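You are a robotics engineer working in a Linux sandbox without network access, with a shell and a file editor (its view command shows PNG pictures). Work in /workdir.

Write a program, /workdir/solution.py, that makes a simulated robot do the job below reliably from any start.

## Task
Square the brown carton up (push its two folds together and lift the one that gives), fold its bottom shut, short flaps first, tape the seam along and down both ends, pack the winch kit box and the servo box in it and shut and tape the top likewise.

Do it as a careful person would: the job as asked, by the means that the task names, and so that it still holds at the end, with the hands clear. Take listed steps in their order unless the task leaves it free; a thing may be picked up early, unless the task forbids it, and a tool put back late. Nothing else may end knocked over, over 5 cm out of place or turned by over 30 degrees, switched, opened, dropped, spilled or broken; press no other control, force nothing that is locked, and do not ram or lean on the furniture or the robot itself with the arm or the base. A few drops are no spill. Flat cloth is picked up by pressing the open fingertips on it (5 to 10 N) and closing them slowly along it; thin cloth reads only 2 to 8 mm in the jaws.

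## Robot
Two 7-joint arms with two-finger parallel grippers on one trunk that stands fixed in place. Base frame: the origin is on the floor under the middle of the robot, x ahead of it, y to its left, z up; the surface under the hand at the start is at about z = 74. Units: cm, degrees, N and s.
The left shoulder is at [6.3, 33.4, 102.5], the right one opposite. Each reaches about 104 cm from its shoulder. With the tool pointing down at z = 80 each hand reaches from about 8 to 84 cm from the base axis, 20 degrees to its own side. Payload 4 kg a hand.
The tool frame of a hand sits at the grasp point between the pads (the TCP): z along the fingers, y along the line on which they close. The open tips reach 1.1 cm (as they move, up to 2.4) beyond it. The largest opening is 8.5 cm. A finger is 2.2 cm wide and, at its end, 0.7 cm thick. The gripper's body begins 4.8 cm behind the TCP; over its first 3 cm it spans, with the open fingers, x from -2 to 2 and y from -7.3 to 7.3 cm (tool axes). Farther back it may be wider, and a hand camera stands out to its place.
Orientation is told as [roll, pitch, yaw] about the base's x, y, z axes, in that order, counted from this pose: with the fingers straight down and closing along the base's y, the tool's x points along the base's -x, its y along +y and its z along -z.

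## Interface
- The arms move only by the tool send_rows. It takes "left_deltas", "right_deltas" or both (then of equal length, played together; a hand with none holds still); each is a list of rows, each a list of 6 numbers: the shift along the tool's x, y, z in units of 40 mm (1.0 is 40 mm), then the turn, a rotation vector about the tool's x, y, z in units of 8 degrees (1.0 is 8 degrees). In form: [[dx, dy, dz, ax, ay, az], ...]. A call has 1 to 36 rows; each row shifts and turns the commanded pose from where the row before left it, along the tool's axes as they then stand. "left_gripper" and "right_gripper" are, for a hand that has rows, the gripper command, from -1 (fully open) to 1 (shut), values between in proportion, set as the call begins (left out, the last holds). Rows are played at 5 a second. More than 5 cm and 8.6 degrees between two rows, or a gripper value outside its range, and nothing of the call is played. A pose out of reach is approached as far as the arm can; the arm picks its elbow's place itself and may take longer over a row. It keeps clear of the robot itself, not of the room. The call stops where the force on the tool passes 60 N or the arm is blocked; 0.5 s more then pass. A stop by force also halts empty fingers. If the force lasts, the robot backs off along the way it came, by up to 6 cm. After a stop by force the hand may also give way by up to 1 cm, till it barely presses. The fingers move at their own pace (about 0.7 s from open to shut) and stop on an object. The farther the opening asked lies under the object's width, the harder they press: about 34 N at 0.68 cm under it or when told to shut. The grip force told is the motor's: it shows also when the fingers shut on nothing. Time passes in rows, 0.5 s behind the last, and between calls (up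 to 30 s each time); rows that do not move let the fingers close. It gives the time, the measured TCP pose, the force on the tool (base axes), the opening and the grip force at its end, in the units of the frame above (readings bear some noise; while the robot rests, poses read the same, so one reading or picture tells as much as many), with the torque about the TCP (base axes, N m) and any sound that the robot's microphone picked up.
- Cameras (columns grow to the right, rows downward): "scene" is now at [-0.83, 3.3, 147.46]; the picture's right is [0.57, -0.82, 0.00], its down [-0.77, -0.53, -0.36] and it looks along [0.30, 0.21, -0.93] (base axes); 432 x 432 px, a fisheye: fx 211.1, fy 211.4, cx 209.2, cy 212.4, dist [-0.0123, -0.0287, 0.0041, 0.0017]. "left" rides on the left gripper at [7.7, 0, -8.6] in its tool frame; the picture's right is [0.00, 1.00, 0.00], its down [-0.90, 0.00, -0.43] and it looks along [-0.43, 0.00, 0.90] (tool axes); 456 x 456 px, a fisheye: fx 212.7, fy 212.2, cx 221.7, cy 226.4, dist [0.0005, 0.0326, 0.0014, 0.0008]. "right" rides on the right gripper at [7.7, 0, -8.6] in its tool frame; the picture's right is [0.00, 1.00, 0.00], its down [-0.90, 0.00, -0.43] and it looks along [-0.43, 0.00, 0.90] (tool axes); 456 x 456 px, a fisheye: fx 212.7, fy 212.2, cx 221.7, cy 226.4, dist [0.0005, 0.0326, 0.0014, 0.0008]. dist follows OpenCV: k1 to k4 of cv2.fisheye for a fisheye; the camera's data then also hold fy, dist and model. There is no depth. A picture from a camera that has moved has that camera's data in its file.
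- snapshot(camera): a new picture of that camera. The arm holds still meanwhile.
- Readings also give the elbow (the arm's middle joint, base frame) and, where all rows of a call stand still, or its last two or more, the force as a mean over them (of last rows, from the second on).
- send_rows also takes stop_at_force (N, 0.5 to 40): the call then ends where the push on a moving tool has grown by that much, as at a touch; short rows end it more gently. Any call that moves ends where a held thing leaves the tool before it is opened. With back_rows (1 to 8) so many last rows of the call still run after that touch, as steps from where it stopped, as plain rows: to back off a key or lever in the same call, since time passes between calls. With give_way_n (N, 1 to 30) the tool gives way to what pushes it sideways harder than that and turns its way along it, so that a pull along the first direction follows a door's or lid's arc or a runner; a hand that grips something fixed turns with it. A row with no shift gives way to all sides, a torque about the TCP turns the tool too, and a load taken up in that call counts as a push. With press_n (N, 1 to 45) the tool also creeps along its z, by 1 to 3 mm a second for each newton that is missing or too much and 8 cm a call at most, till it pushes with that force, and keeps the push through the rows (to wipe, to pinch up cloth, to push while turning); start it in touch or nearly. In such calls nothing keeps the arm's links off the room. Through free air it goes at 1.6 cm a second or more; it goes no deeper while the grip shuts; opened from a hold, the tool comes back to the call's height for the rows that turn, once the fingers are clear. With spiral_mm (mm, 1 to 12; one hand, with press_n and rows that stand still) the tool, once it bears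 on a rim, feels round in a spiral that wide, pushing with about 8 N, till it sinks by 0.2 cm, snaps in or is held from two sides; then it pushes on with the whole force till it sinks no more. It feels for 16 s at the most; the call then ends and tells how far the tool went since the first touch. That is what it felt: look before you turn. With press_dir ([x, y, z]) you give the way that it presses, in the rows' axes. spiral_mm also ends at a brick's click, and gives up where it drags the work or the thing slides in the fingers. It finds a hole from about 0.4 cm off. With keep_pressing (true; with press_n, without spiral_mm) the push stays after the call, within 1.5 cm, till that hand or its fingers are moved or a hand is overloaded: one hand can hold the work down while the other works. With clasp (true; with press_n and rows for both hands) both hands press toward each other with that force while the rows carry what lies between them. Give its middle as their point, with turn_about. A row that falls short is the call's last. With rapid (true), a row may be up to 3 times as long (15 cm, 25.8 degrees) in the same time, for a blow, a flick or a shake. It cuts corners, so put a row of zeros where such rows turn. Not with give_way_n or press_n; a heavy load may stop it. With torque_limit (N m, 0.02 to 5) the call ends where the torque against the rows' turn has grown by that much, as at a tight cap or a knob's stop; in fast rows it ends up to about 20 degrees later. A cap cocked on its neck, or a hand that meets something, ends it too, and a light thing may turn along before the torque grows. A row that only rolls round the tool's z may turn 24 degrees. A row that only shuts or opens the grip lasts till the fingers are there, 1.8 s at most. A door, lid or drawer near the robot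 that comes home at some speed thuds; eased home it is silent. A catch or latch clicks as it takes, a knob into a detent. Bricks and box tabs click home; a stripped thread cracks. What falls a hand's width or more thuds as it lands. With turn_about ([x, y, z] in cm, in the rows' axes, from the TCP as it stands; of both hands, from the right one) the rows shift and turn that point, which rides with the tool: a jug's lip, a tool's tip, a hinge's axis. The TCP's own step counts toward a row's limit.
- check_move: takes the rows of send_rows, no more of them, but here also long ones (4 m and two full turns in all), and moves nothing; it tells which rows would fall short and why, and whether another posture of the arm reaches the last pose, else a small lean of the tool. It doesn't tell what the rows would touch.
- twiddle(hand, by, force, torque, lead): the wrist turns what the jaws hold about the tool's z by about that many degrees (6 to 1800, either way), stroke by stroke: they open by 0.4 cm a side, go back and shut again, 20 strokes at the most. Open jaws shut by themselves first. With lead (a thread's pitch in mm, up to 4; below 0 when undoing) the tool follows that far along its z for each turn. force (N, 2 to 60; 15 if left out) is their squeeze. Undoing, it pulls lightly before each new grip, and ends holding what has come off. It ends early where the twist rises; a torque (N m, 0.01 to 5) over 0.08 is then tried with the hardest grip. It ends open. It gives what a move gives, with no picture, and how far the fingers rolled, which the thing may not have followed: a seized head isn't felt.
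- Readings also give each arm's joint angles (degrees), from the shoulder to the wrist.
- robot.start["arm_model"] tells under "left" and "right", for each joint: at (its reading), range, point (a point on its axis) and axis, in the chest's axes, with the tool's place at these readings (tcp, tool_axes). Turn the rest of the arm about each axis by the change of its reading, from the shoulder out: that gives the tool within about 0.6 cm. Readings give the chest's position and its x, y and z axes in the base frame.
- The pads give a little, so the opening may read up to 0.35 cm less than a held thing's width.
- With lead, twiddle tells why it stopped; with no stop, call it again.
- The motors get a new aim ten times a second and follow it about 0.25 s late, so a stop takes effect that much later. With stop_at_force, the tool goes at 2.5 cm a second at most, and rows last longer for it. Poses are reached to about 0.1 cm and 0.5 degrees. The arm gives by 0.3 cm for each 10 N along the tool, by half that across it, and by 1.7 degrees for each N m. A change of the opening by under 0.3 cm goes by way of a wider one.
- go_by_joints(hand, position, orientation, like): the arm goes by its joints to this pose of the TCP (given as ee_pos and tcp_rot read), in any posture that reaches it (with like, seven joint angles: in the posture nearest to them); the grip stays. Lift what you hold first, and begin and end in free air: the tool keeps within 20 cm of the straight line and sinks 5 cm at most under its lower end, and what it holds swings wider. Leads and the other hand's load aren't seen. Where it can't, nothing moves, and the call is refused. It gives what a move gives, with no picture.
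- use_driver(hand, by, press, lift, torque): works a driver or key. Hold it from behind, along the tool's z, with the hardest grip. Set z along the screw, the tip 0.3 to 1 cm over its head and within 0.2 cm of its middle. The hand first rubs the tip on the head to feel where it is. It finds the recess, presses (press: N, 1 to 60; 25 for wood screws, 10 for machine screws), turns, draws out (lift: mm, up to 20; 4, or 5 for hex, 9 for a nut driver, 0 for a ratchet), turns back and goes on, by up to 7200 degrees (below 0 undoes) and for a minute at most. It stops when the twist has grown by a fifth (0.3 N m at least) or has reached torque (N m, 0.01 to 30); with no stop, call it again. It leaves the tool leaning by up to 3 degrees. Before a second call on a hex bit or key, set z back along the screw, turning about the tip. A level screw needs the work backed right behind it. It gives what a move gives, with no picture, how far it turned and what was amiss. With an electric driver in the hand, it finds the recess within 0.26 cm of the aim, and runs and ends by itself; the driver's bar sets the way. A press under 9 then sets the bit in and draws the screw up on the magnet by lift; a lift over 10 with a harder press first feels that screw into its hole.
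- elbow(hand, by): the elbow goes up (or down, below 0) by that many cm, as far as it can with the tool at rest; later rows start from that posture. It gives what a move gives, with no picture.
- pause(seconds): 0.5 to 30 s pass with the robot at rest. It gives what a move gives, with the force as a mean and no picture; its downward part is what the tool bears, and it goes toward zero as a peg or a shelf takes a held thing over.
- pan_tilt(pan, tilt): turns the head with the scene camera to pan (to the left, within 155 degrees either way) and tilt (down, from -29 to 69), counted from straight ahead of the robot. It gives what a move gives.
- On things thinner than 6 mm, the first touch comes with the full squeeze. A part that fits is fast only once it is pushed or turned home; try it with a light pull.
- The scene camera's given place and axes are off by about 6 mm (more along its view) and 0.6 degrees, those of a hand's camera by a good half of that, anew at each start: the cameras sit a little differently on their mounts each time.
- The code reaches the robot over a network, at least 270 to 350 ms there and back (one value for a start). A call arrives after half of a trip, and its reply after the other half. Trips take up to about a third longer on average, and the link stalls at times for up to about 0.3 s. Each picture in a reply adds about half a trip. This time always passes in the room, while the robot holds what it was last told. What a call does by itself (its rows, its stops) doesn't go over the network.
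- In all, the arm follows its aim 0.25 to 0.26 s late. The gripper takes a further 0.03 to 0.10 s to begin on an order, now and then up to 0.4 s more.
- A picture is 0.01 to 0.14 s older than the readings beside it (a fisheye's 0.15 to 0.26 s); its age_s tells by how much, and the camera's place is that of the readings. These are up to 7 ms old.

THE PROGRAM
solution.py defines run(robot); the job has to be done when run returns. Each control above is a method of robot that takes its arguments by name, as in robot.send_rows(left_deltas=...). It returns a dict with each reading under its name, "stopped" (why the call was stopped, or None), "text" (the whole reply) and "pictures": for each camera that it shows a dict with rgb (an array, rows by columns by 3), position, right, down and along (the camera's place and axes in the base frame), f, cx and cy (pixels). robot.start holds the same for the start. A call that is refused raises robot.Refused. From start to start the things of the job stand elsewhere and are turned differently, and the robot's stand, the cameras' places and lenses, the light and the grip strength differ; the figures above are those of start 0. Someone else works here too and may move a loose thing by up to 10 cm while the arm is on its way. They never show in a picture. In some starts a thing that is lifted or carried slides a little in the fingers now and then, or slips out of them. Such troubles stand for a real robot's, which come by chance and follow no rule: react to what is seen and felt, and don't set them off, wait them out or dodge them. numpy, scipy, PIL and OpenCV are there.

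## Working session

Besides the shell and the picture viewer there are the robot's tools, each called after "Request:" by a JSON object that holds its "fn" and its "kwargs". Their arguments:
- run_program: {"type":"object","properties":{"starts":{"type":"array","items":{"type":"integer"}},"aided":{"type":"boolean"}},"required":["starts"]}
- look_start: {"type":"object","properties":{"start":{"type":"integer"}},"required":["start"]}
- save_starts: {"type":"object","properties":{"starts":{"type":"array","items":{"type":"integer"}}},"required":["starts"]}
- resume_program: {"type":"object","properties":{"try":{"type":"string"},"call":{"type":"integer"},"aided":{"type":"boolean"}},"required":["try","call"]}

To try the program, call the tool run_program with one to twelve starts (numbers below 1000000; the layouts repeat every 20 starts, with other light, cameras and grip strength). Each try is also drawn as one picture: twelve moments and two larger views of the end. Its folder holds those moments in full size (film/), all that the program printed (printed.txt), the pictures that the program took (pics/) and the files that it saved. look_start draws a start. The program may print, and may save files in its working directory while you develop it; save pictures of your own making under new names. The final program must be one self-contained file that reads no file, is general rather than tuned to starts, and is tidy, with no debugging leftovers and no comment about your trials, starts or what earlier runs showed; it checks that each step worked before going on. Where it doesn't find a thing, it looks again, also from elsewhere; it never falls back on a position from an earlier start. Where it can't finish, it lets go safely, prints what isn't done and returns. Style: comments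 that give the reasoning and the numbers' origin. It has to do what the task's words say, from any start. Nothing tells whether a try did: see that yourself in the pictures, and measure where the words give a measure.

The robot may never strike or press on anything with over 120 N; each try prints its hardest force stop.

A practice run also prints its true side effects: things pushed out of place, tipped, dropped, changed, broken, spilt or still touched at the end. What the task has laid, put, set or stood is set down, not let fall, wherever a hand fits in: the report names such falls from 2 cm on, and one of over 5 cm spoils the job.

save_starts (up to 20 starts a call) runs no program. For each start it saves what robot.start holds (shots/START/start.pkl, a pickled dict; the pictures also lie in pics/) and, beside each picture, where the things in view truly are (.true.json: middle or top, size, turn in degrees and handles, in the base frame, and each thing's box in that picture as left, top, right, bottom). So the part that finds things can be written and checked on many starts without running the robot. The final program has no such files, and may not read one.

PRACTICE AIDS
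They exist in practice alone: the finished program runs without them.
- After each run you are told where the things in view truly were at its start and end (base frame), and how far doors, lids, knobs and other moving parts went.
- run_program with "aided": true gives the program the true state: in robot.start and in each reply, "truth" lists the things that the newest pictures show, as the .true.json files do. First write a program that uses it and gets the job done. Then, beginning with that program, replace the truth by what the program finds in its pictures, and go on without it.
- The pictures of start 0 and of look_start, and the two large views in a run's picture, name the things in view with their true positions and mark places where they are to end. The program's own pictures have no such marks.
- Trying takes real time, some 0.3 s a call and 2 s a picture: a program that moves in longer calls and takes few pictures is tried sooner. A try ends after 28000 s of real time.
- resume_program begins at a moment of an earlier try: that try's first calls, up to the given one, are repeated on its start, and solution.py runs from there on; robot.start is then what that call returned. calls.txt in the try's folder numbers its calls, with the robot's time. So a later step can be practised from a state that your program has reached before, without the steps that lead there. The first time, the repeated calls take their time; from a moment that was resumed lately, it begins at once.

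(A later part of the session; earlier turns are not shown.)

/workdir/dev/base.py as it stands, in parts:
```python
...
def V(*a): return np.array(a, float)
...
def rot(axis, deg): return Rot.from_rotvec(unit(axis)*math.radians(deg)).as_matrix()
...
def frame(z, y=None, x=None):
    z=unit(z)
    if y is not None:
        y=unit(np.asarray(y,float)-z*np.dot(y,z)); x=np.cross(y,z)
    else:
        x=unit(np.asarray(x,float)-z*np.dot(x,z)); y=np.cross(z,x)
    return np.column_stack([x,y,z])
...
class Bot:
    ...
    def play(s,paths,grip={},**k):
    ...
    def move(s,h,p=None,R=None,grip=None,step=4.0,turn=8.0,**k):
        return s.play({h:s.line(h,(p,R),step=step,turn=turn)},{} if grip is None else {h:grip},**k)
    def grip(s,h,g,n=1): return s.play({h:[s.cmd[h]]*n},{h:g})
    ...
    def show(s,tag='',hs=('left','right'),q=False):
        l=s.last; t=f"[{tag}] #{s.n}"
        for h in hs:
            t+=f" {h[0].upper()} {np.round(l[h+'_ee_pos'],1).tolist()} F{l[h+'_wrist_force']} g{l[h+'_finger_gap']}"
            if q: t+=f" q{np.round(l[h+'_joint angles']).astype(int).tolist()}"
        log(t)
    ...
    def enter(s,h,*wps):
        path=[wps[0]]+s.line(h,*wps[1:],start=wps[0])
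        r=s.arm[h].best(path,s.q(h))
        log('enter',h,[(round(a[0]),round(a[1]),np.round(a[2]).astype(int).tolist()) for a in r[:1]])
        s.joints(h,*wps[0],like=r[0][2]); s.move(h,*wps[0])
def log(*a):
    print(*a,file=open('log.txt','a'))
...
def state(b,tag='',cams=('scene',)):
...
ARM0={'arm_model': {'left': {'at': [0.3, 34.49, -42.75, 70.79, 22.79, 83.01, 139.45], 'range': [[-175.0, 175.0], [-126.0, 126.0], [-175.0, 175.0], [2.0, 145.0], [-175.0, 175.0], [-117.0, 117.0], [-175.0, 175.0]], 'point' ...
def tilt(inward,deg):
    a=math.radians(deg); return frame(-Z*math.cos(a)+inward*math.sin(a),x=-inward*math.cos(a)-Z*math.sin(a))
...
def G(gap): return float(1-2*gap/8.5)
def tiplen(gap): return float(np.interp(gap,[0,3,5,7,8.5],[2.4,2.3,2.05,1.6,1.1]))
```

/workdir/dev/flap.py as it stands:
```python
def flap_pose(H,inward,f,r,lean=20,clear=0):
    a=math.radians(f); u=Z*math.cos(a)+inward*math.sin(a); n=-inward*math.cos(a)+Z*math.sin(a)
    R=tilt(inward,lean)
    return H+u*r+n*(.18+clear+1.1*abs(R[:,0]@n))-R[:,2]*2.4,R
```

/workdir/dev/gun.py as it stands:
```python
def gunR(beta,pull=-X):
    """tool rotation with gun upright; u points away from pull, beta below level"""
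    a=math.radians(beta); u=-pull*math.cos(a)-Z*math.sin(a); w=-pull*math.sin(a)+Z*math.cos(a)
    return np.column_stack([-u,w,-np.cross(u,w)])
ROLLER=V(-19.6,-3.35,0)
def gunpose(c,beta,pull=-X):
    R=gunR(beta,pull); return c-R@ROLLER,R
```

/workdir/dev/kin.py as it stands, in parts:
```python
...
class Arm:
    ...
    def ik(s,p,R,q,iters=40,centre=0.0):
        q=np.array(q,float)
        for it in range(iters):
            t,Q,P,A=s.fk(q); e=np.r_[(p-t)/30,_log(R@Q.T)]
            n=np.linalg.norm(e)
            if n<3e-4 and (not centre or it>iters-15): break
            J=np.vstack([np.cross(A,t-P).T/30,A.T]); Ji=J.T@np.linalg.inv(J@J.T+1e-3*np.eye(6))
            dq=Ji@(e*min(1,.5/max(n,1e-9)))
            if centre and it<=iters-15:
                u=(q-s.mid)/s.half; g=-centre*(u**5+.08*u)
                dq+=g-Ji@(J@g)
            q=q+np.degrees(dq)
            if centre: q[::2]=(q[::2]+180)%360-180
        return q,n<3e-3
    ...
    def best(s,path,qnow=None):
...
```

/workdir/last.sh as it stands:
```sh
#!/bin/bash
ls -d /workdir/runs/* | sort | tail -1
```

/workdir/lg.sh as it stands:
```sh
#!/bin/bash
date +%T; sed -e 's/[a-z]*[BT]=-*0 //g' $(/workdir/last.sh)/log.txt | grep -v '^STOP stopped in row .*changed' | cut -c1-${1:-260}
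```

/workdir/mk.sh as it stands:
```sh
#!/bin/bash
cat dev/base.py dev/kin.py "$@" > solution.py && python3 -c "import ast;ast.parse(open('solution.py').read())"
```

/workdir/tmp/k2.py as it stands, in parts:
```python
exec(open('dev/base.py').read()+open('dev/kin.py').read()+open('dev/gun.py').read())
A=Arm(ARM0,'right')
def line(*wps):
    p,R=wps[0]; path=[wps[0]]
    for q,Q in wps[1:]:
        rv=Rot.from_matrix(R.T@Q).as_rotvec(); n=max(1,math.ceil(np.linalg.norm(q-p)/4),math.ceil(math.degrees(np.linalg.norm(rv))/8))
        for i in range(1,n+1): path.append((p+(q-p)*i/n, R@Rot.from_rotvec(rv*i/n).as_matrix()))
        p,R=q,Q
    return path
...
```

View /workdir/tmp/m.png

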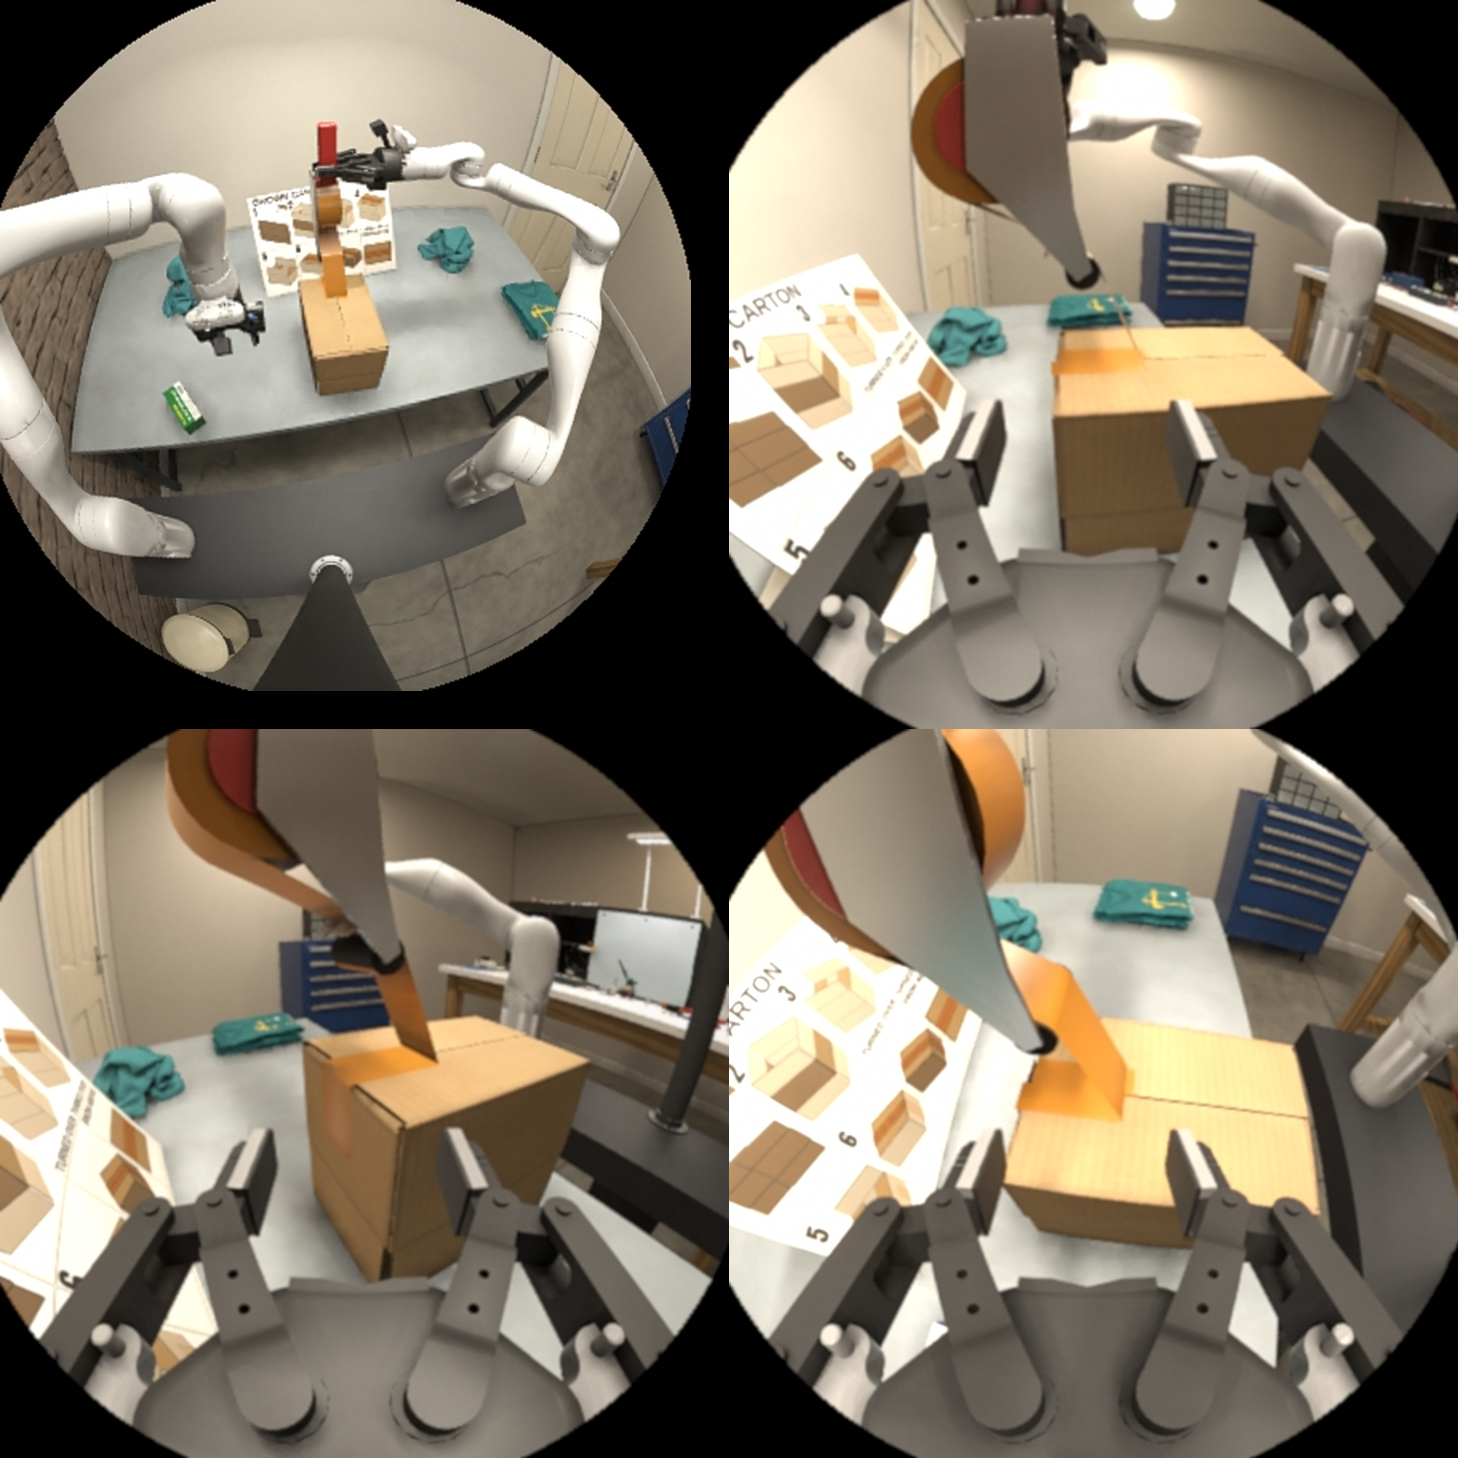

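```bash
cd /workdir
python3 - <<'EOF'
s=open('dev/kin.py').read()
s=s.replace("u=(q-s.mid)/s.half; g=","u=np.clip((q-s.mid)/s.half,-1.3,1.3); g=")
open('dev/kin.py','w').write(s)
EOF
cat > tmp/k3.py <<'EOF'
exec(open('dev/base.py').read()+open('dev/kin.py').read()+open('dev/gun.py').read())
import sys
A=Arm(ARM0,'right')
de=float(sys.argv[1])
def g(c,e,s,z,be):
    R=gunR(be,-e); p=c+e*s+Z*z-R@ROLLER; return p,R@rot(Y,de)
for cx in (38,46,56):
  for cy in (-12,-23):
    s=f'{de} {cx} {cy}: '
    for psi in (-15,0,15,30,45):
      for zt in (91.9,84.5):
        e=rot(Z,psi)@X; c=V(cx,cy,zt)
        path=[g(c,e,*w) for w in ((14,4,90),(12.5,-5,90),(11.3,1.2,90),(4,1.2,85),(-4,1.2,65),(-12,1.2,47),(-12.5,-7,47),(-13,-7,65))]
        r=A.best(path); s+=f' {max(x[1] for x in r):3.0f}' if r else '   -'
      s+=' |'
    print(s,flush=True)
EOF
(python3 tmp/k3.py 0 > tmp/k3a.txt & python3 tmp/k3.py 25 > tmp/k3b.txt; wait; python3 tmp/k3.py -25 > tmp/k3c.txt); cat tmp/k3[abc].txt; python3 -c "
exec(open('dev/base.py').read()+open('dev/gun.py').read()); print(gunR(90)@rot(Y,25)@Z)"
```

```text
0.0 38 -12:    -   - | -21 -21 |  -1  -1 |  16  17 |  17  19 |
0.0 38 -23:  -19 -19 |  -2  -1 |  14  14 |  22  23 |   6   6 |
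0.0 46 -12:    -   - |  -8  -7 |  11  12 |  14  17 |   -   - |
0.0 46 -23:  -13 -12 |   6   6 |  24  24 |   4   7 |   -   - |
0.0 56 -12:   -7  -6 |   9  10 |   -   - |   -   - |   -   - |
0.0 56 -23:    1   1 |  19  20 |   -   - |   -   - |   -   - |
25.0 38 -12:  -26 -17 |  -8  -4 |   8  10 |  22  21 |  17  14 |
25.0 38 -23:  -11  -7 |   4   7 |  18  20 |  16  12 |   1  -4 |
25.0 46 -12:   -8  -3 |   6   9 |  21  20 |  21  16 |   -   - |
25.0 46 -23:    0   3 |  15  18 |  26  21 |  12   8 |   -   - |
25.0 56 -12:   10  13 |  24  22 |   -   - |   -   - |   -   - |
25.0 56 -23:   16  18 |  23  18 |   -   - |   -   - |   -   - |
-25.0 38 -12:  -30   - | -29   - |  -9 -13 |   8   6 |   8  16 |
-25.0 38 -23:  -20 -30 |  -7 -10 |   8   6 |  16  22 |   -  11 |
-25.0 46 -12:    -   - | -21   - |  -1  -4 |   -  13 |   -   - |
-25.0 46 -23:  -24   - |  -4  -7 |  14  12 |   -   4 |   -   - |
-25.0 56 -12:  -18 -26 |  -5  -8 |   -   - |   -   - |   -   - |
-25.0 56 -23:  -13 -18 |   -   3 |   -   - |   -   - |   -   - |
[-0.    0.91  0.42]
```

```bash
cd /workdir; cat > dev/close.py <<'EOF'
S={'left':1,'right':-1}
DELTA=20
def swivel(b,c,el,to,deg):
    h='right'; ef=np.cross(el,Z)
    def pose(u):
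        Q=rot(Z,deg*u); n=Q@-ef
        return V(*(c+(to-c)*u+n*7.67)[:2],96.2),frame(-Z,y=n)
    path=[pose(u) for u in np.linspace(0,1,30)]
    p,R=path[0]
    b.grip(h,G(4)); b.enter(h,(p+Z*10,R),*path[::3])
    b.move(h,p,R,step=2); b.grip(h,1)
    b.play({h:path})
    b.grip(h,G(3)); b.move(h,b.cmd[h][0]+Z*10); return state(b,'sw')
def longs(b,c,e):
    el=np.cross(Z,e)
    P=lambda h,f,cl=0:flap_pose(c+S[h]*el*7.67,-S[h]*el,f,5.0,30,clear=cl)
    b.play({h:[b.cmd[h]] for h in S},{h:1 for h in S})
    for h in ('right','left'):
        p,R=P(h,0,2); b.enter(h,(p+Z*8,R),(p,R),P(h,90))
    b.play({h:b.line(h,P(h,0,2),P(h,0,.3),step=2) for h in S})
    b.play({h:[P(h,f) for f in np.arange(0,99,4)] for h in S}); b.show('long'); state(b)
    b.play({h:[P(h,f) for f in np.arange(96,30,-8)]+b.line(h,(P(h,30)[0]+Z*10+el*S[h]*10,None),start=P(h,32)) for h in S})
def gp(c,e,s,z,be,side=0):
    R=gunR(be,-e); return c+e*s+Z*z+np.cross(Z,e)*side-R@ROLLER,R@rot(Y,DELTA)
def take_gun(b,g,yaw,c,e):
    u=rot(Z,yaw)@X; w=np.cross(Z,u)
    p=g-u*5.5-w*1.7; R=frame(-Z,y=w)@rot(Y,DELTA)
    up=[(p+Z*12,R),gp(c,e,-4,-3,75,-22),gp(c,e,8,8,88,-10),gp(c,e,14,6,90)]
    b.grip('right',G(6)); b.enter('right',(p+Z*12,R),(p,R),*up,gp(c,e,12.5,-5,90),gp(c,e,4,1.2,85),gp(c,e,-12,1.2,47),gp(c,e,-12.5,-7,47))
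    b.move('right',p,R,step=2); b.grip('right',1); b.held['right']=True; b.show('gun',q=True)
    return up
def hold(b,c,e):
    R=frame(-Z,x=-e); p=c-e*7
    b.grip('left',G(6.5)); b.enter('left',(p+Z*12,R),(p,R),(c+np.cross(Z,e)*6,tilt(-np.cross(Z,e),35)))
    b.move('left',p+Z*7); b.move('left',p+Z*1.6,step=.4)
    b.play({'left':[b.cmd['left']]*4},press_n=16,keep_pressing=True); b.show('hold')
EOF
cat > dev/e19.py <<'EOF'
def run(robot):
    b=Bot(robot)
    ef=rot(Z,-5)@X; el=np.cross(Z,ef)
    c=V(44.85,-12.7,0); to=V(46,-20,0); psi=17
    b.play({h:b.line(h,(b.cmd[h][0]+Z*10+Y*S[h]*10,None)) for h in S})
    T=swivel(b,c,el,to,95+psi)
    c=(V(*T['brown carton front bottom flap']['centre'])+V(*T['brown carton back bottom flap']['centre']))/2; c[2]=91.72; log('c',c)
    e=rot(Z,psi)@X; el=np.cross(Z,e)
    longs(b,c,e); c[2]=91.9
    up=take_gun(b,V(48,-48.9,76.9),14,c,e)
    hold(b,c,e); T=state(b,'hold')
    g=lambda s,z,be:gp(c,e,s,z,be)
    b.play({'right':b.line('right',*up,step=3,turn=6)}); b.show('up',q=True)
    b.move('right',*g(14.5,-5.5,90),step=2); b.move('right',*g(11,-5.5,90),step=.3,stop_at_force=3); b.show('wall')
    s0=(b.pose('right')[0]-g(0,0,90)[0])@e; log('s0',s0); k=.9; s0-=1.2
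    path=b.line('right',g(s0+k,-5.5,90),g(s0+k,0,90),step=.5)+[g(s0+k*math.cos(a),k*math.sin(a),90) for a in np.radians(np.arange(15,91,15))]
    b.play({'right':path}); b.move('right',*g(3,k,90),step=.7); b.show('top'); state(b,'t1')
    b.grip('left',G(8)); b.move('left',b.cmd['left'][0]+Z*5,step=1.5)
    R=tilt(-el,35); p=c+el*5.8-R@V(1.1,0,tiplen(7))
    b.play({'left':b.line('left',(b.cmd['left'][0]+el*12+Z*3,None),(p+Z*5+el*5,R),(p+Z*1,R),step=3)},{'left':G(7)})
    b.play({'left':[b.cmd['left']]*7},press_n=10,press_dir=[float(x) for x in R.T@-Z],keep_pressing=True); b.show('hold2'); state(b,'t2')
    s1=s0-22.7
    b.move('right',*g(s1+3,k,47),step=.7,turn=2.5); b.show('near',q=True); state(b,'t3')
    path=b.line('right',g(s1,k,47),step=.5)+[g(s1-k*math.sin(a),k*math.cos(a),47) for a in np.radians(np.arange(15,91,15))]
    b.play({'right':path}); b.show('corner'); state(b,'t4')
    b.move('right',*g(s1-k,-7,47),step=.5); b.show('down',q=True); state(b,'t5')
    for be in (52,58,65,75):
        a=math.radians(be); off=max(k,-1.2*math.cos(a)+2.45*math.sin(a)-.3)
        b.move('right',*g(s1-off,-7,be),step=.5,turn=2); b.show(f'b{be}'); state(b,f'b{be}')
    b.move('right',*g(s1-6,-2,75),step=1); b.show('away'); state(b,'t6')
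EOF
./mk.sh dev/flap.py dev/gun.py dev/close.py dev/e19.py
```

```text
(no output)
```

Request:
{"fn": "resume_program", "kwargs": {"try": "runs/021_start12", "call": 92, "aided": true}}

```text
start 12: the program crashed; ended at 336 s after 35 calls; force stops 0; side effects: carton back bottom is still touched; carton front bottom is still touched; tape gun is still touched; picture: runs/027_start12/film.png
truly, at the start (base frame, cm): brown carton middle [45.1, -6.7, 74.2], turned -95.0 degrees; winch kit box middle [37.9, 28.0, 76.2], turned 30.0 degrees; brown carton inside top [40.6, -6.3, 81.8], turned -95.0 degrees; servo box middle [63.9, 11.1, 75.8], turned 85.0 degrees; brown carton back top flap middle [52.7, -22.4, 75.1], turned to 0.0 degrees (shut 90.0, open 0.0); brown carton back wall middle [43.8, -21.6, 75.1], turned to 178.0 degrees (shut 90.0, open 0.0); brown carton front top flap middle [53.9, -7.4, 74.2], turned to 0.0 degrees (shut 90.0, open 0.0); brown carton left top flap middle [53.8, -3.9, 74.8], turned to 0.0 degrees (shut 90.0, open 0.0); brown carton back bottom flap middle [35.0, -20.9, 75.1], turned to 0.0 degrees (shut 90.0, open 0.0); brown carton left wall middle [45.4, -3.2, 74.8], turned to 2.0 degrees (shut 90.0, open 0.0); brown carton front bottom flap middle [36.2, -6.0, 74.2], turned to 0.0 degrees (shut 90.0, open 0.0); brown carton left bottom flap middle [36.9, -2.5, 74.8], turned to 0.0 degrees (shut 90.0, open 0.0); carton leaflet middle [82.1, -16.5, 87.3], turned -84.0 degrees; red tape gun middle [48.0, -48.9, 76.9], turned 14.0 degrees; teal club t-shirt middle [80.1, 28.1, 77.8]
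truly, at the end (base frame, cm): brown carton middle [48.0, -27.6, 86.6], turned 18.0 degrees; winch kit box middle [37.9, 28.0, 76.2], turned 30.0 degrees; brown carton inside top [45.6, -20.4, 91.1], turned 18.0 degrees; servo box middle [63.9, 11.1, 75.8], turned 85.0 degrees; brown carton left bottom flap middle [38.9, -22.7, 91.2], turned to 91.4 degrees (shut 90.0, open 0.0); brown carton front bottom flap middle [46.8, -24.0, 91.7], turned to 90.3 degrees (shut 90.0, open 0.0); brown carton left wall middle [35.3, -23.7, 86.6], turned to 87.5 degrees (shut 90.0, open 0.0); brown carton back bottom flap middle [45.0, -16.5, 91.7], turned to 90.3 degrees (shut 90.0, open 0.0); red tape gun middle [49.6, -45.3, 91.7], turned 4.0 degrees; brown carton back wall middle [43.8, -12.8, 86.6], turned to 92.5 degrees (shut 90.0, open 0.0); brown carton right bottom flap middle [52.9, -17.8, 91.3], turned to 90.4 degrees (shut 90.0, open 0.0); brown carton left top flap middle [35.3, -23.7, 78.1], turned to -0.0 degrees (shut 90.0, open 0.0); brown carton front top flap middle [47.9, -27.6, 77.8], turned to 1.5 degrees (shut 90.0, open 0.0); brown carton back top flap middle [43.8, -12.9, 77.8], turned to 0.1 degrees (shut 90.0, open 0.0); brown carton right wall middle [56.5, -16.8, 86.6], turned to 87.5 degrees (shut 90.0, open 0.0); brown carton right top flap middle [56.5, -16.8, 78.2], turned to -0.0 degrees (shut 90.0, open 0.0)
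truly, parts that move: brown carton back top flap turns from 90 (shut) to 0 (open) degrees: 0 at the start, 0 to 1.1 on the way, 0.1 at the end; brown carton back wall turns from 90 (shut) to 0 (open) degrees: 178 at the start, 92.5 to 178 on the way, 92.5 at the end; brown carton front top flap turns from 90 (shut) to 0 (open) degrees: 0 at the start, 0 to 1.5 on the way, 1.5 at the end; brown carton left top flap turns from 90 (shut) to 0 (open) degrees: 0 at the start, 0 to 0 on the way, -0 at the end; brown carton back bottom flap turns from 90 (shut) to 0 (open) degrees: 0 at the start, 0 to 90.3 on the way, 90.3 at the end; brown carton left wall turns from 90 (shut) to 0 (open) degrees: 2 at the start, 2 to 87.5 on the way, 87.5 at the end; brown carton front bottom flap turns from 90 (shut) to 0 (open) degrees: 0 at the start, -0.1 to 90.3 on the way, 90.3 at the end; brown carton left bottom flap turns from 90 (shut) to 0 (open) degrees: 0 at the start, 0 to 95.4 on the way, 91.4 at the end
Traceback (most recent call last):
  File "solution.py", line 244, in run
    b.move('right',*g(14.5,-5.5,90),step=2); b.move('right',*g(11,-5.5,90),step=.3,stop_at_force=3); b.show('wall')
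                                             ~~~~~~^^^^^^^^^^^^^^^^^^^^^^^^^^^^^^^^^^^^^^^^^^^^^^^^
  File "solution.py", line 69, in move
    return s.play({h:s.line(h,(p,R),step=step,turn=turn)},{} if grip is None else {h:grip},**k)
           ~~~~~~^^^^^^^^^^^^^^^^^^^^^^^^^^^^^^^^^^^^^^^^^^^^^^^^^^^^^^^^^^^^^^^^^^^^^^^^^^^^^^
  File "solution.py", line 48, in play
    r=s.call('send_rows',**a,**k)
  File "solution.py", line 30, in call
    r=getattr(s.r,name)(**k)
Refused: row 1 steps farther than a row can; nothing moved
```

```bash
cd /workdir; ./lg.sh 250 | sed -e 's/backW.*|/|/'; tail -1 $(./last.sh)/calls.txt
```

```text
19:48:37
enter right [(34, 36, [21, 10, -16, 93, 3, 77, -132])]
<sw> backT=1 | [47.8, -27.5, 86.6] yaw 17.0 tilt 90
c [ 45.85 -20.05  91.72]
enter right [(34, 26, [-36, 31, -35, 74, -11, 91, -69])]
enter left [(35, 46, [-6, 50, -97, 90, -122, -67, -17])]
[long] #16 L [44.7, -16.2, 94.6] F[-0.6, 3.7, 7.3] g0.03 R [47.2, -23.8, 94.6] F[-0.5, -4.3, 7.0] g0.02
<> backB=88 | [48.0, -27.6, 86.6] yaw 18.0 tilt 90
enter right [(-24, -24, [-55, 61, -76, 89, 55, 98, 167])]
[gun] #22 L [40.7, -3.6, 108.5] F[-1.0, 0.7, 0.0] g0.03 q[-16, 47, -102, 95, -127, -66, -15] R [43.1, -52.1, 77.0] F[-0.9, 0.4, 3.1] g2.21 q[-54, 70, -68, 94, 64, 86, 164]
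enter left [(-1, 8, [50, 60, -66, 22, -123, -109, -88])]
[hold] #28 L [39.2, -22.2, 93.5] F[-1.4, 2.1, 11.6] g6.71 R [43.0, -52.1, 77.0] F[-0.3, -0.4, -0.3] g2.21
<hold> backB=90 | [47.9, -27.6, 86.6] yaw 18.0 tilt 90
TEXT 29 ['right hand out of reach, approached as far as the arm can: row 10 (row 10: joint 6, 7 at its end (1 is at the shoulder); short by 1.0 cm and 5.0 degrees)']
LAG right 45.2 [-44.3, 63.1, -58.0, 58.9, 29.8, 117.6, 174.9] 
[up] #29 L [39.2, -22.3, 93.4] F[-0.6, 0.2, 15.8] g6.8 q[41, 64, -67, 44, -124, -94, -98] R [44.0, -49.0, 94.2] F[0.4, -0.2, -3.6] g2.21 q[-44, 63, -58, 59, 30, 118, 175]
TEXT 30 ['right hand out of reach, approached as far as the arm can: row 1 (row 1: joint 6, 7 at its end (1 is at the shoulder); short by 1.4 cm and 3.0 degrees)']
LAG right 40.3 [-43.6, 62.9, -56.5, 58.3, 28.3, 117.6, 175.1] 
TEXT 31 ['right hand out of reach, approached as far as the arm can: row 5 (row 5: joint 6, 7 at its end (1 is at the shoulder); short by 0.4 cm and 1.0 degrees)']
LAG right 9.6 [-41.7, 62.2, -51.9, 57.5, 23.7, 117.5, 175.3] 
126 335.5 s send_rows
```

```bash
cd /workdir; ls; ls dev; cat dev/base.py
```

```text
dev
last.sh
lg.sh
mk.sh
mont.py
pics
runs
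shots
solution.py
start0
tmp
base.py
close.py
e1.py
e10.py
e11.py
e12.py
e13.py
e14.py
e15.py
e16.py
e17.py
e18.py
e19.py
e2.py
e3.py
e4.py
e5.py
e6.py
e7.py
e8.py
e9.py
flap.py
gun.py
kin.py
lay.py
sq.py
turn.py
vis.py
import math, time, json, pickle
import numpy as np
import cv2
from scipy.spatial.transform import Rotation as Rot, Slerp
from PIL import Image
np.set_printoptions(precision=2, suppress=True, linewidth=160)
R0 = np.diag([-1.0, 1.0, -1.0])
def V(*a): return np.array(a, float)
def unit(v): v=np.asarray(v,float); return v/np.linalg.norm(v)
def rot(axis, deg): return Rot.from_rotvec(unit(axis)*math.radians(deg)).as_matrix()
X,Y,Z=np.eye(3)
def frame(z, y=None, x=None):
    z=unit(z)
    if y is not None:
        y=unit(np.asarray(y,float)-z*np.dot(y,z)); x=np.cross(y,z)
    else:
        x=unit(np.asarray(x,float)-z*np.dot(x,z)); y=np.cross(z,x)
    return np.column_stack([x,y,z])
def rpy2R(r): return Rot.from_euler('xyz', r, degrees=True).as_matrix()@R0
def R2rpy(R): return Rot.from_matrix(R@R0).as_euler('xyz', degrees=True)
class Bot:
    def __init__(s, robot):
        s.r=robot; s.last=robot.start; s.cmd={}
        for h in ('left','right'): s.cmd[h]=s.pose(h)
        s.n=0; s.held={}; s.arm={h:Arm(robot.start,h) for h in s.cmd} if 'arm_model' in robot.start else {h:Arm(ARM0,h) for h in s.cmd}
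    def pose(s,h): return np.array(s.last[h+'_ee_pos'],float), rpy2R(s.last[h+'_tcp_rot'])
    def force(s,h): return np.array(s.last[h+'_wrist_force'],float)
    def gap(s,h): return s.last[h+'_finger_gap']
    def call(s,name,**k):
        r=getattr(s.r,name)(**k)
        if 'left_ee_pos' in r: s.last=r
        s.n+=1
        ex=[l for l in r.get('text','').split('\n') if not l.startswith(('left_','right_','time_s','chest','head','truth','left joints','right joints','stopped')) and l.strip()]
        if ex: log('TEXT',s.n,ex[:3])
        return r
    def rows(s,h,path):
        p,R=s.cmd[h]; out=[]
        for q,Q in path:
            out.append(list(R.T@(q-p)/4)+list(Rot.from_matrix(R.T@Q).as_rotvec(degrees=True)/8))
            p,R=q,Q
        return [[float(x) for x in r] for r in out]
    def play(s,paths,grip={},**k):
        n=max(len(p) for p in paths.values())
        paths={h:list(p)+[p[-1]]*(n-len(p)) for h,p in paths.items()}
        for i in range(0,n,36):
            a={h+'_deltas':s.rows(h,p[i:i+36]) for h,p in paths.items()}
            a.update({h+'_gripper':g for h,g in grip.items()})
            r=s.call('send_rows',**a,**k)
            for h,p in paths.items():
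                s.cmd[h]=p[i:i+36][-1]
                if r['stopped'] or 'press_n' in k or 'give_way_n' in k: s.cmd[h]=s.pose(h)
            for h in paths:
                e=np.linalg.norm(s.pose(h)[0]-s.cmd[h][0])
                if e>1.5: log('LAG',h,round(e,1),r[h+'_joint angles'],r['text'][:150] if not r['text'].startswith('time') else '')
                if np.linalg.norm(s.force(h)+Z*4.4*bool(s.held.get(h)))<2.5: s.cmd[h]=s.pose(h)
            if r['stopped']: log('STOP',r['stopped'][:70]); break
        return r
    def line(s,h,*wps,step=4.0,turn=8.0,start=None):
        p,R=start or s.cmd[h]; path=[]
        for q,Q in wps:
            q=p if q is None else np.asarray(q,float); Q=R if Q is None else Q
            rv=Rot.from_matrix(R.T@Q).as_rotvec()
            n=max(1,math.ceil(np.linalg.norm(q-p)/step),math.ceil(math.degrees(np.linalg.norm(rv))/turn))
            for i in range(1,n+1):
                path.append((p+(q-p)*i/n, R@Rot.from_rotvec(rv*i/n).as_matrix()))
            p,R=q,Q
        return path
    def move(s,h,p=None,R=None,grip=None,step=4.0,turn=8.0,**k):
        return s.play({h:s.line(h,(p,R),step=step,turn=turn)},{} if grip is None else {h:grip},**k)
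    def grip(s,h,g,n=1): return s.play({h:[s.cmd[h]]*n},{h:g})
    def joints(s,h,p,R,like=None):
        k=dict(hand=h,position=[float(x) for x in p],orientation=[float(x) for x in R2rpy(R)])
        if like is not None: k['like']=[float(x) for x in like]
        r=s.call('go_by_joints',**k); s.cmd[h]=s.pose(h); return r
    def snap(s,cam,name=None):
        r=s.r.snapshot(camera=cam); pic=r['pictures'][cam]
        if name:
            Image.fromarray(pic['rgb']).save(name+'.png'); pickle.dump(pic,open(name+'.pkl','wb'))
        if 'truth' in r: s.truth=r['truth']
        return pic
    def show(s,tag='',hs=('left','right'),q=False):
        l=s.last; t=f"[{tag}] #{s.n}"
        for h in hs:
            t+=f" {h[0].upper()} {np.round(l[h+'_ee_pos'],1).tolist()} F{l[h+'_wrist_force']} g{l[h+'_finger_gap']}"
            if q: t+=f" q{np.round(l[h+'_joint angles']).astype(int).tolist()}"
        log(t)
    def q(s,h): return np.array(s.last[h+'_joint angles'],float)
    def enter(s,h,*wps):
        path=[wps[0]]+s.line(h,*wps[1:],start=wps[0])
        r=s.arm[h].best(path,s.q(h))
        log('enter',h,[(round(a[0]),round(a[1]),np.round(a[2]).astype(int).tolist()) for a in r[:1]])
        s.joints(h,*wps[0],like=r[0][2]); s.move(h,*wps[0])
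def log(*a):
    print(*a,file=open('log.txt','a'))
def look_R(d, up=Z):
    """tool rotation so that the camera looks along d with picture-up = up"""
    d=unit(d); dn=-unit(up-d*np.dot(up,d)); rt=np.cross(dn,d)
    C=np.column_stack([rt,dn,d]); Ct=np.column_stack([[0,1,0],[-.902,0,-.4317],[-.4317,0,.902]])
    U,_,Wt=np.linalg.svd(C@Ct.T); return U@Wt
CAM=V(7.7,0,-8.6)
def look_pose(c,t,up=Z):
    R=look_R(np.asarray(t,float)-c,up); return np.asarray(c,float)-R@CAM,R
def things(tr):
    if isinstance(tr,dict): tr=tr['things']
    return {t['name']:t for t in tr}
def state(b,tag='',cams=('scene',)):
    T={}
    for c in cams:
        b.snap(c,tag+'_'+c if tag else None); T.update(things(b.truth))
    s=f'<{tag}> '
    for n,t in sorted(T.items()):
        if 'now' in t: s+=n.replace('brown carton ','').replace(' flap','').replace('bottom','B').replace('top','T').replace(' wall','W').replace(' ','')+f"={t['now']:.0f} "
    for n,t in T.items():
        if n=='brown carton': s+=f"| {t['centre']} yaw {t['yaw']} tilt {t['tilt']}"
        elif 'tape' in n and 'gun' not in n: s+='\n    '+str({k:v for k,v in t.items() if k not in('box',)})
    log(s)
    return T
ARM0={'arm_model': {'left': {'at': [0.3, 34.49, -42.75, 70.79, 22.79, 83.01, 139.45], 'range': [[-175.0, 175.0], [-126.0, 126.0], [-175.0, 175.0], [2.0, 145.0], [-175.0, 175.0], [-117.0, 117.0], [-175.0, 175.0]], 'point': [[6.0, 33.0, -12.84], [6.0, 33.54, 0.0], [17.92, 34.11, 17.34], [29.47, 33.58, 34.92], [44.84, 19.67, 32.64], [52.82, 12.83, 31.35], [52.81, 12.81, 14.6]], 'axis': [[0.0, 0.0, -1.0], [0.0053, 1.0, 0.0], [0.5663, -0.003, 0.8242], [0.5634, 0.7313, -0.3844], [0.7544, -0.645, -0.1215], [0.6498, 0.7601, 0.0], [0.0001, -0.0001, -1.0]], 'slides': [False, False, False, False, False, False, False], 'tcp': [52.81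, 12.81, 0.4], 'tool_axes': [[-1.0, -0.0004, -0.0001], [-0.0004, 1.0, -0.0001], [0.0001, -0.0001, -1.0]]}, 'right': {'at': [-39.38, 32.76, -79.32, 84.62, 32.15, 88.76, 141.26], 'range': [[-175.0, 175.0], [-126.0, 126.0], [-175.0, 175.0], [2.0, 145.0], [-175.0, 175.0], [-117.0, 117.0], [-175.0, 175.0]], 'point': [[6.0, -33.0, -12.84], [5.66, -33.42, 0.0], [14.05, -41.13, 17.69], [22.52, -47.93, 35.72], [38.44, -34.46, 35.63], [46.69, -27.82, 35.41], [46.7, -27.8, 18.66]], 'axis': [[0.0, 0.0, 1.0], [0.6344, 0.773, 0.0], [-0.4182, 0.3433, -0.841], [-0.5212, 0.6675, 0.5317], [-0.7799, -0.6256, 0.0209], [-0.6257, 0.78, -0.0003], [-0.0008, -0.0002, 1.0]], 'slides': [False, False, False, False, False, False, False], 'tcp': [46.71, -27.8, 4.46], 'tool_axes': [[-1.0, 0.0, -0.0008], [0.0, 1.0, 0.0002], [0.0008, 0.0002, -1.0]]}}, 'chest position': [0.0, -0.01, 102.48]}
def tilt(inward,deg):
    a=math.radians(deg); return frame(-Z*math.cos(a)+inward*math.sin(a),x=-inward*math.cos(a)-Z*math.sin(a))
def corner(R): return R[:,2]*2.4-R[:,0]*1.1

def G(gap): return float(1-2*gap/8.5)
def tiplen(gap): return float(np.interp(gap,[0,3,5,7,8.5],[2.4,2.3,2.05,1.6,1.1]))
```

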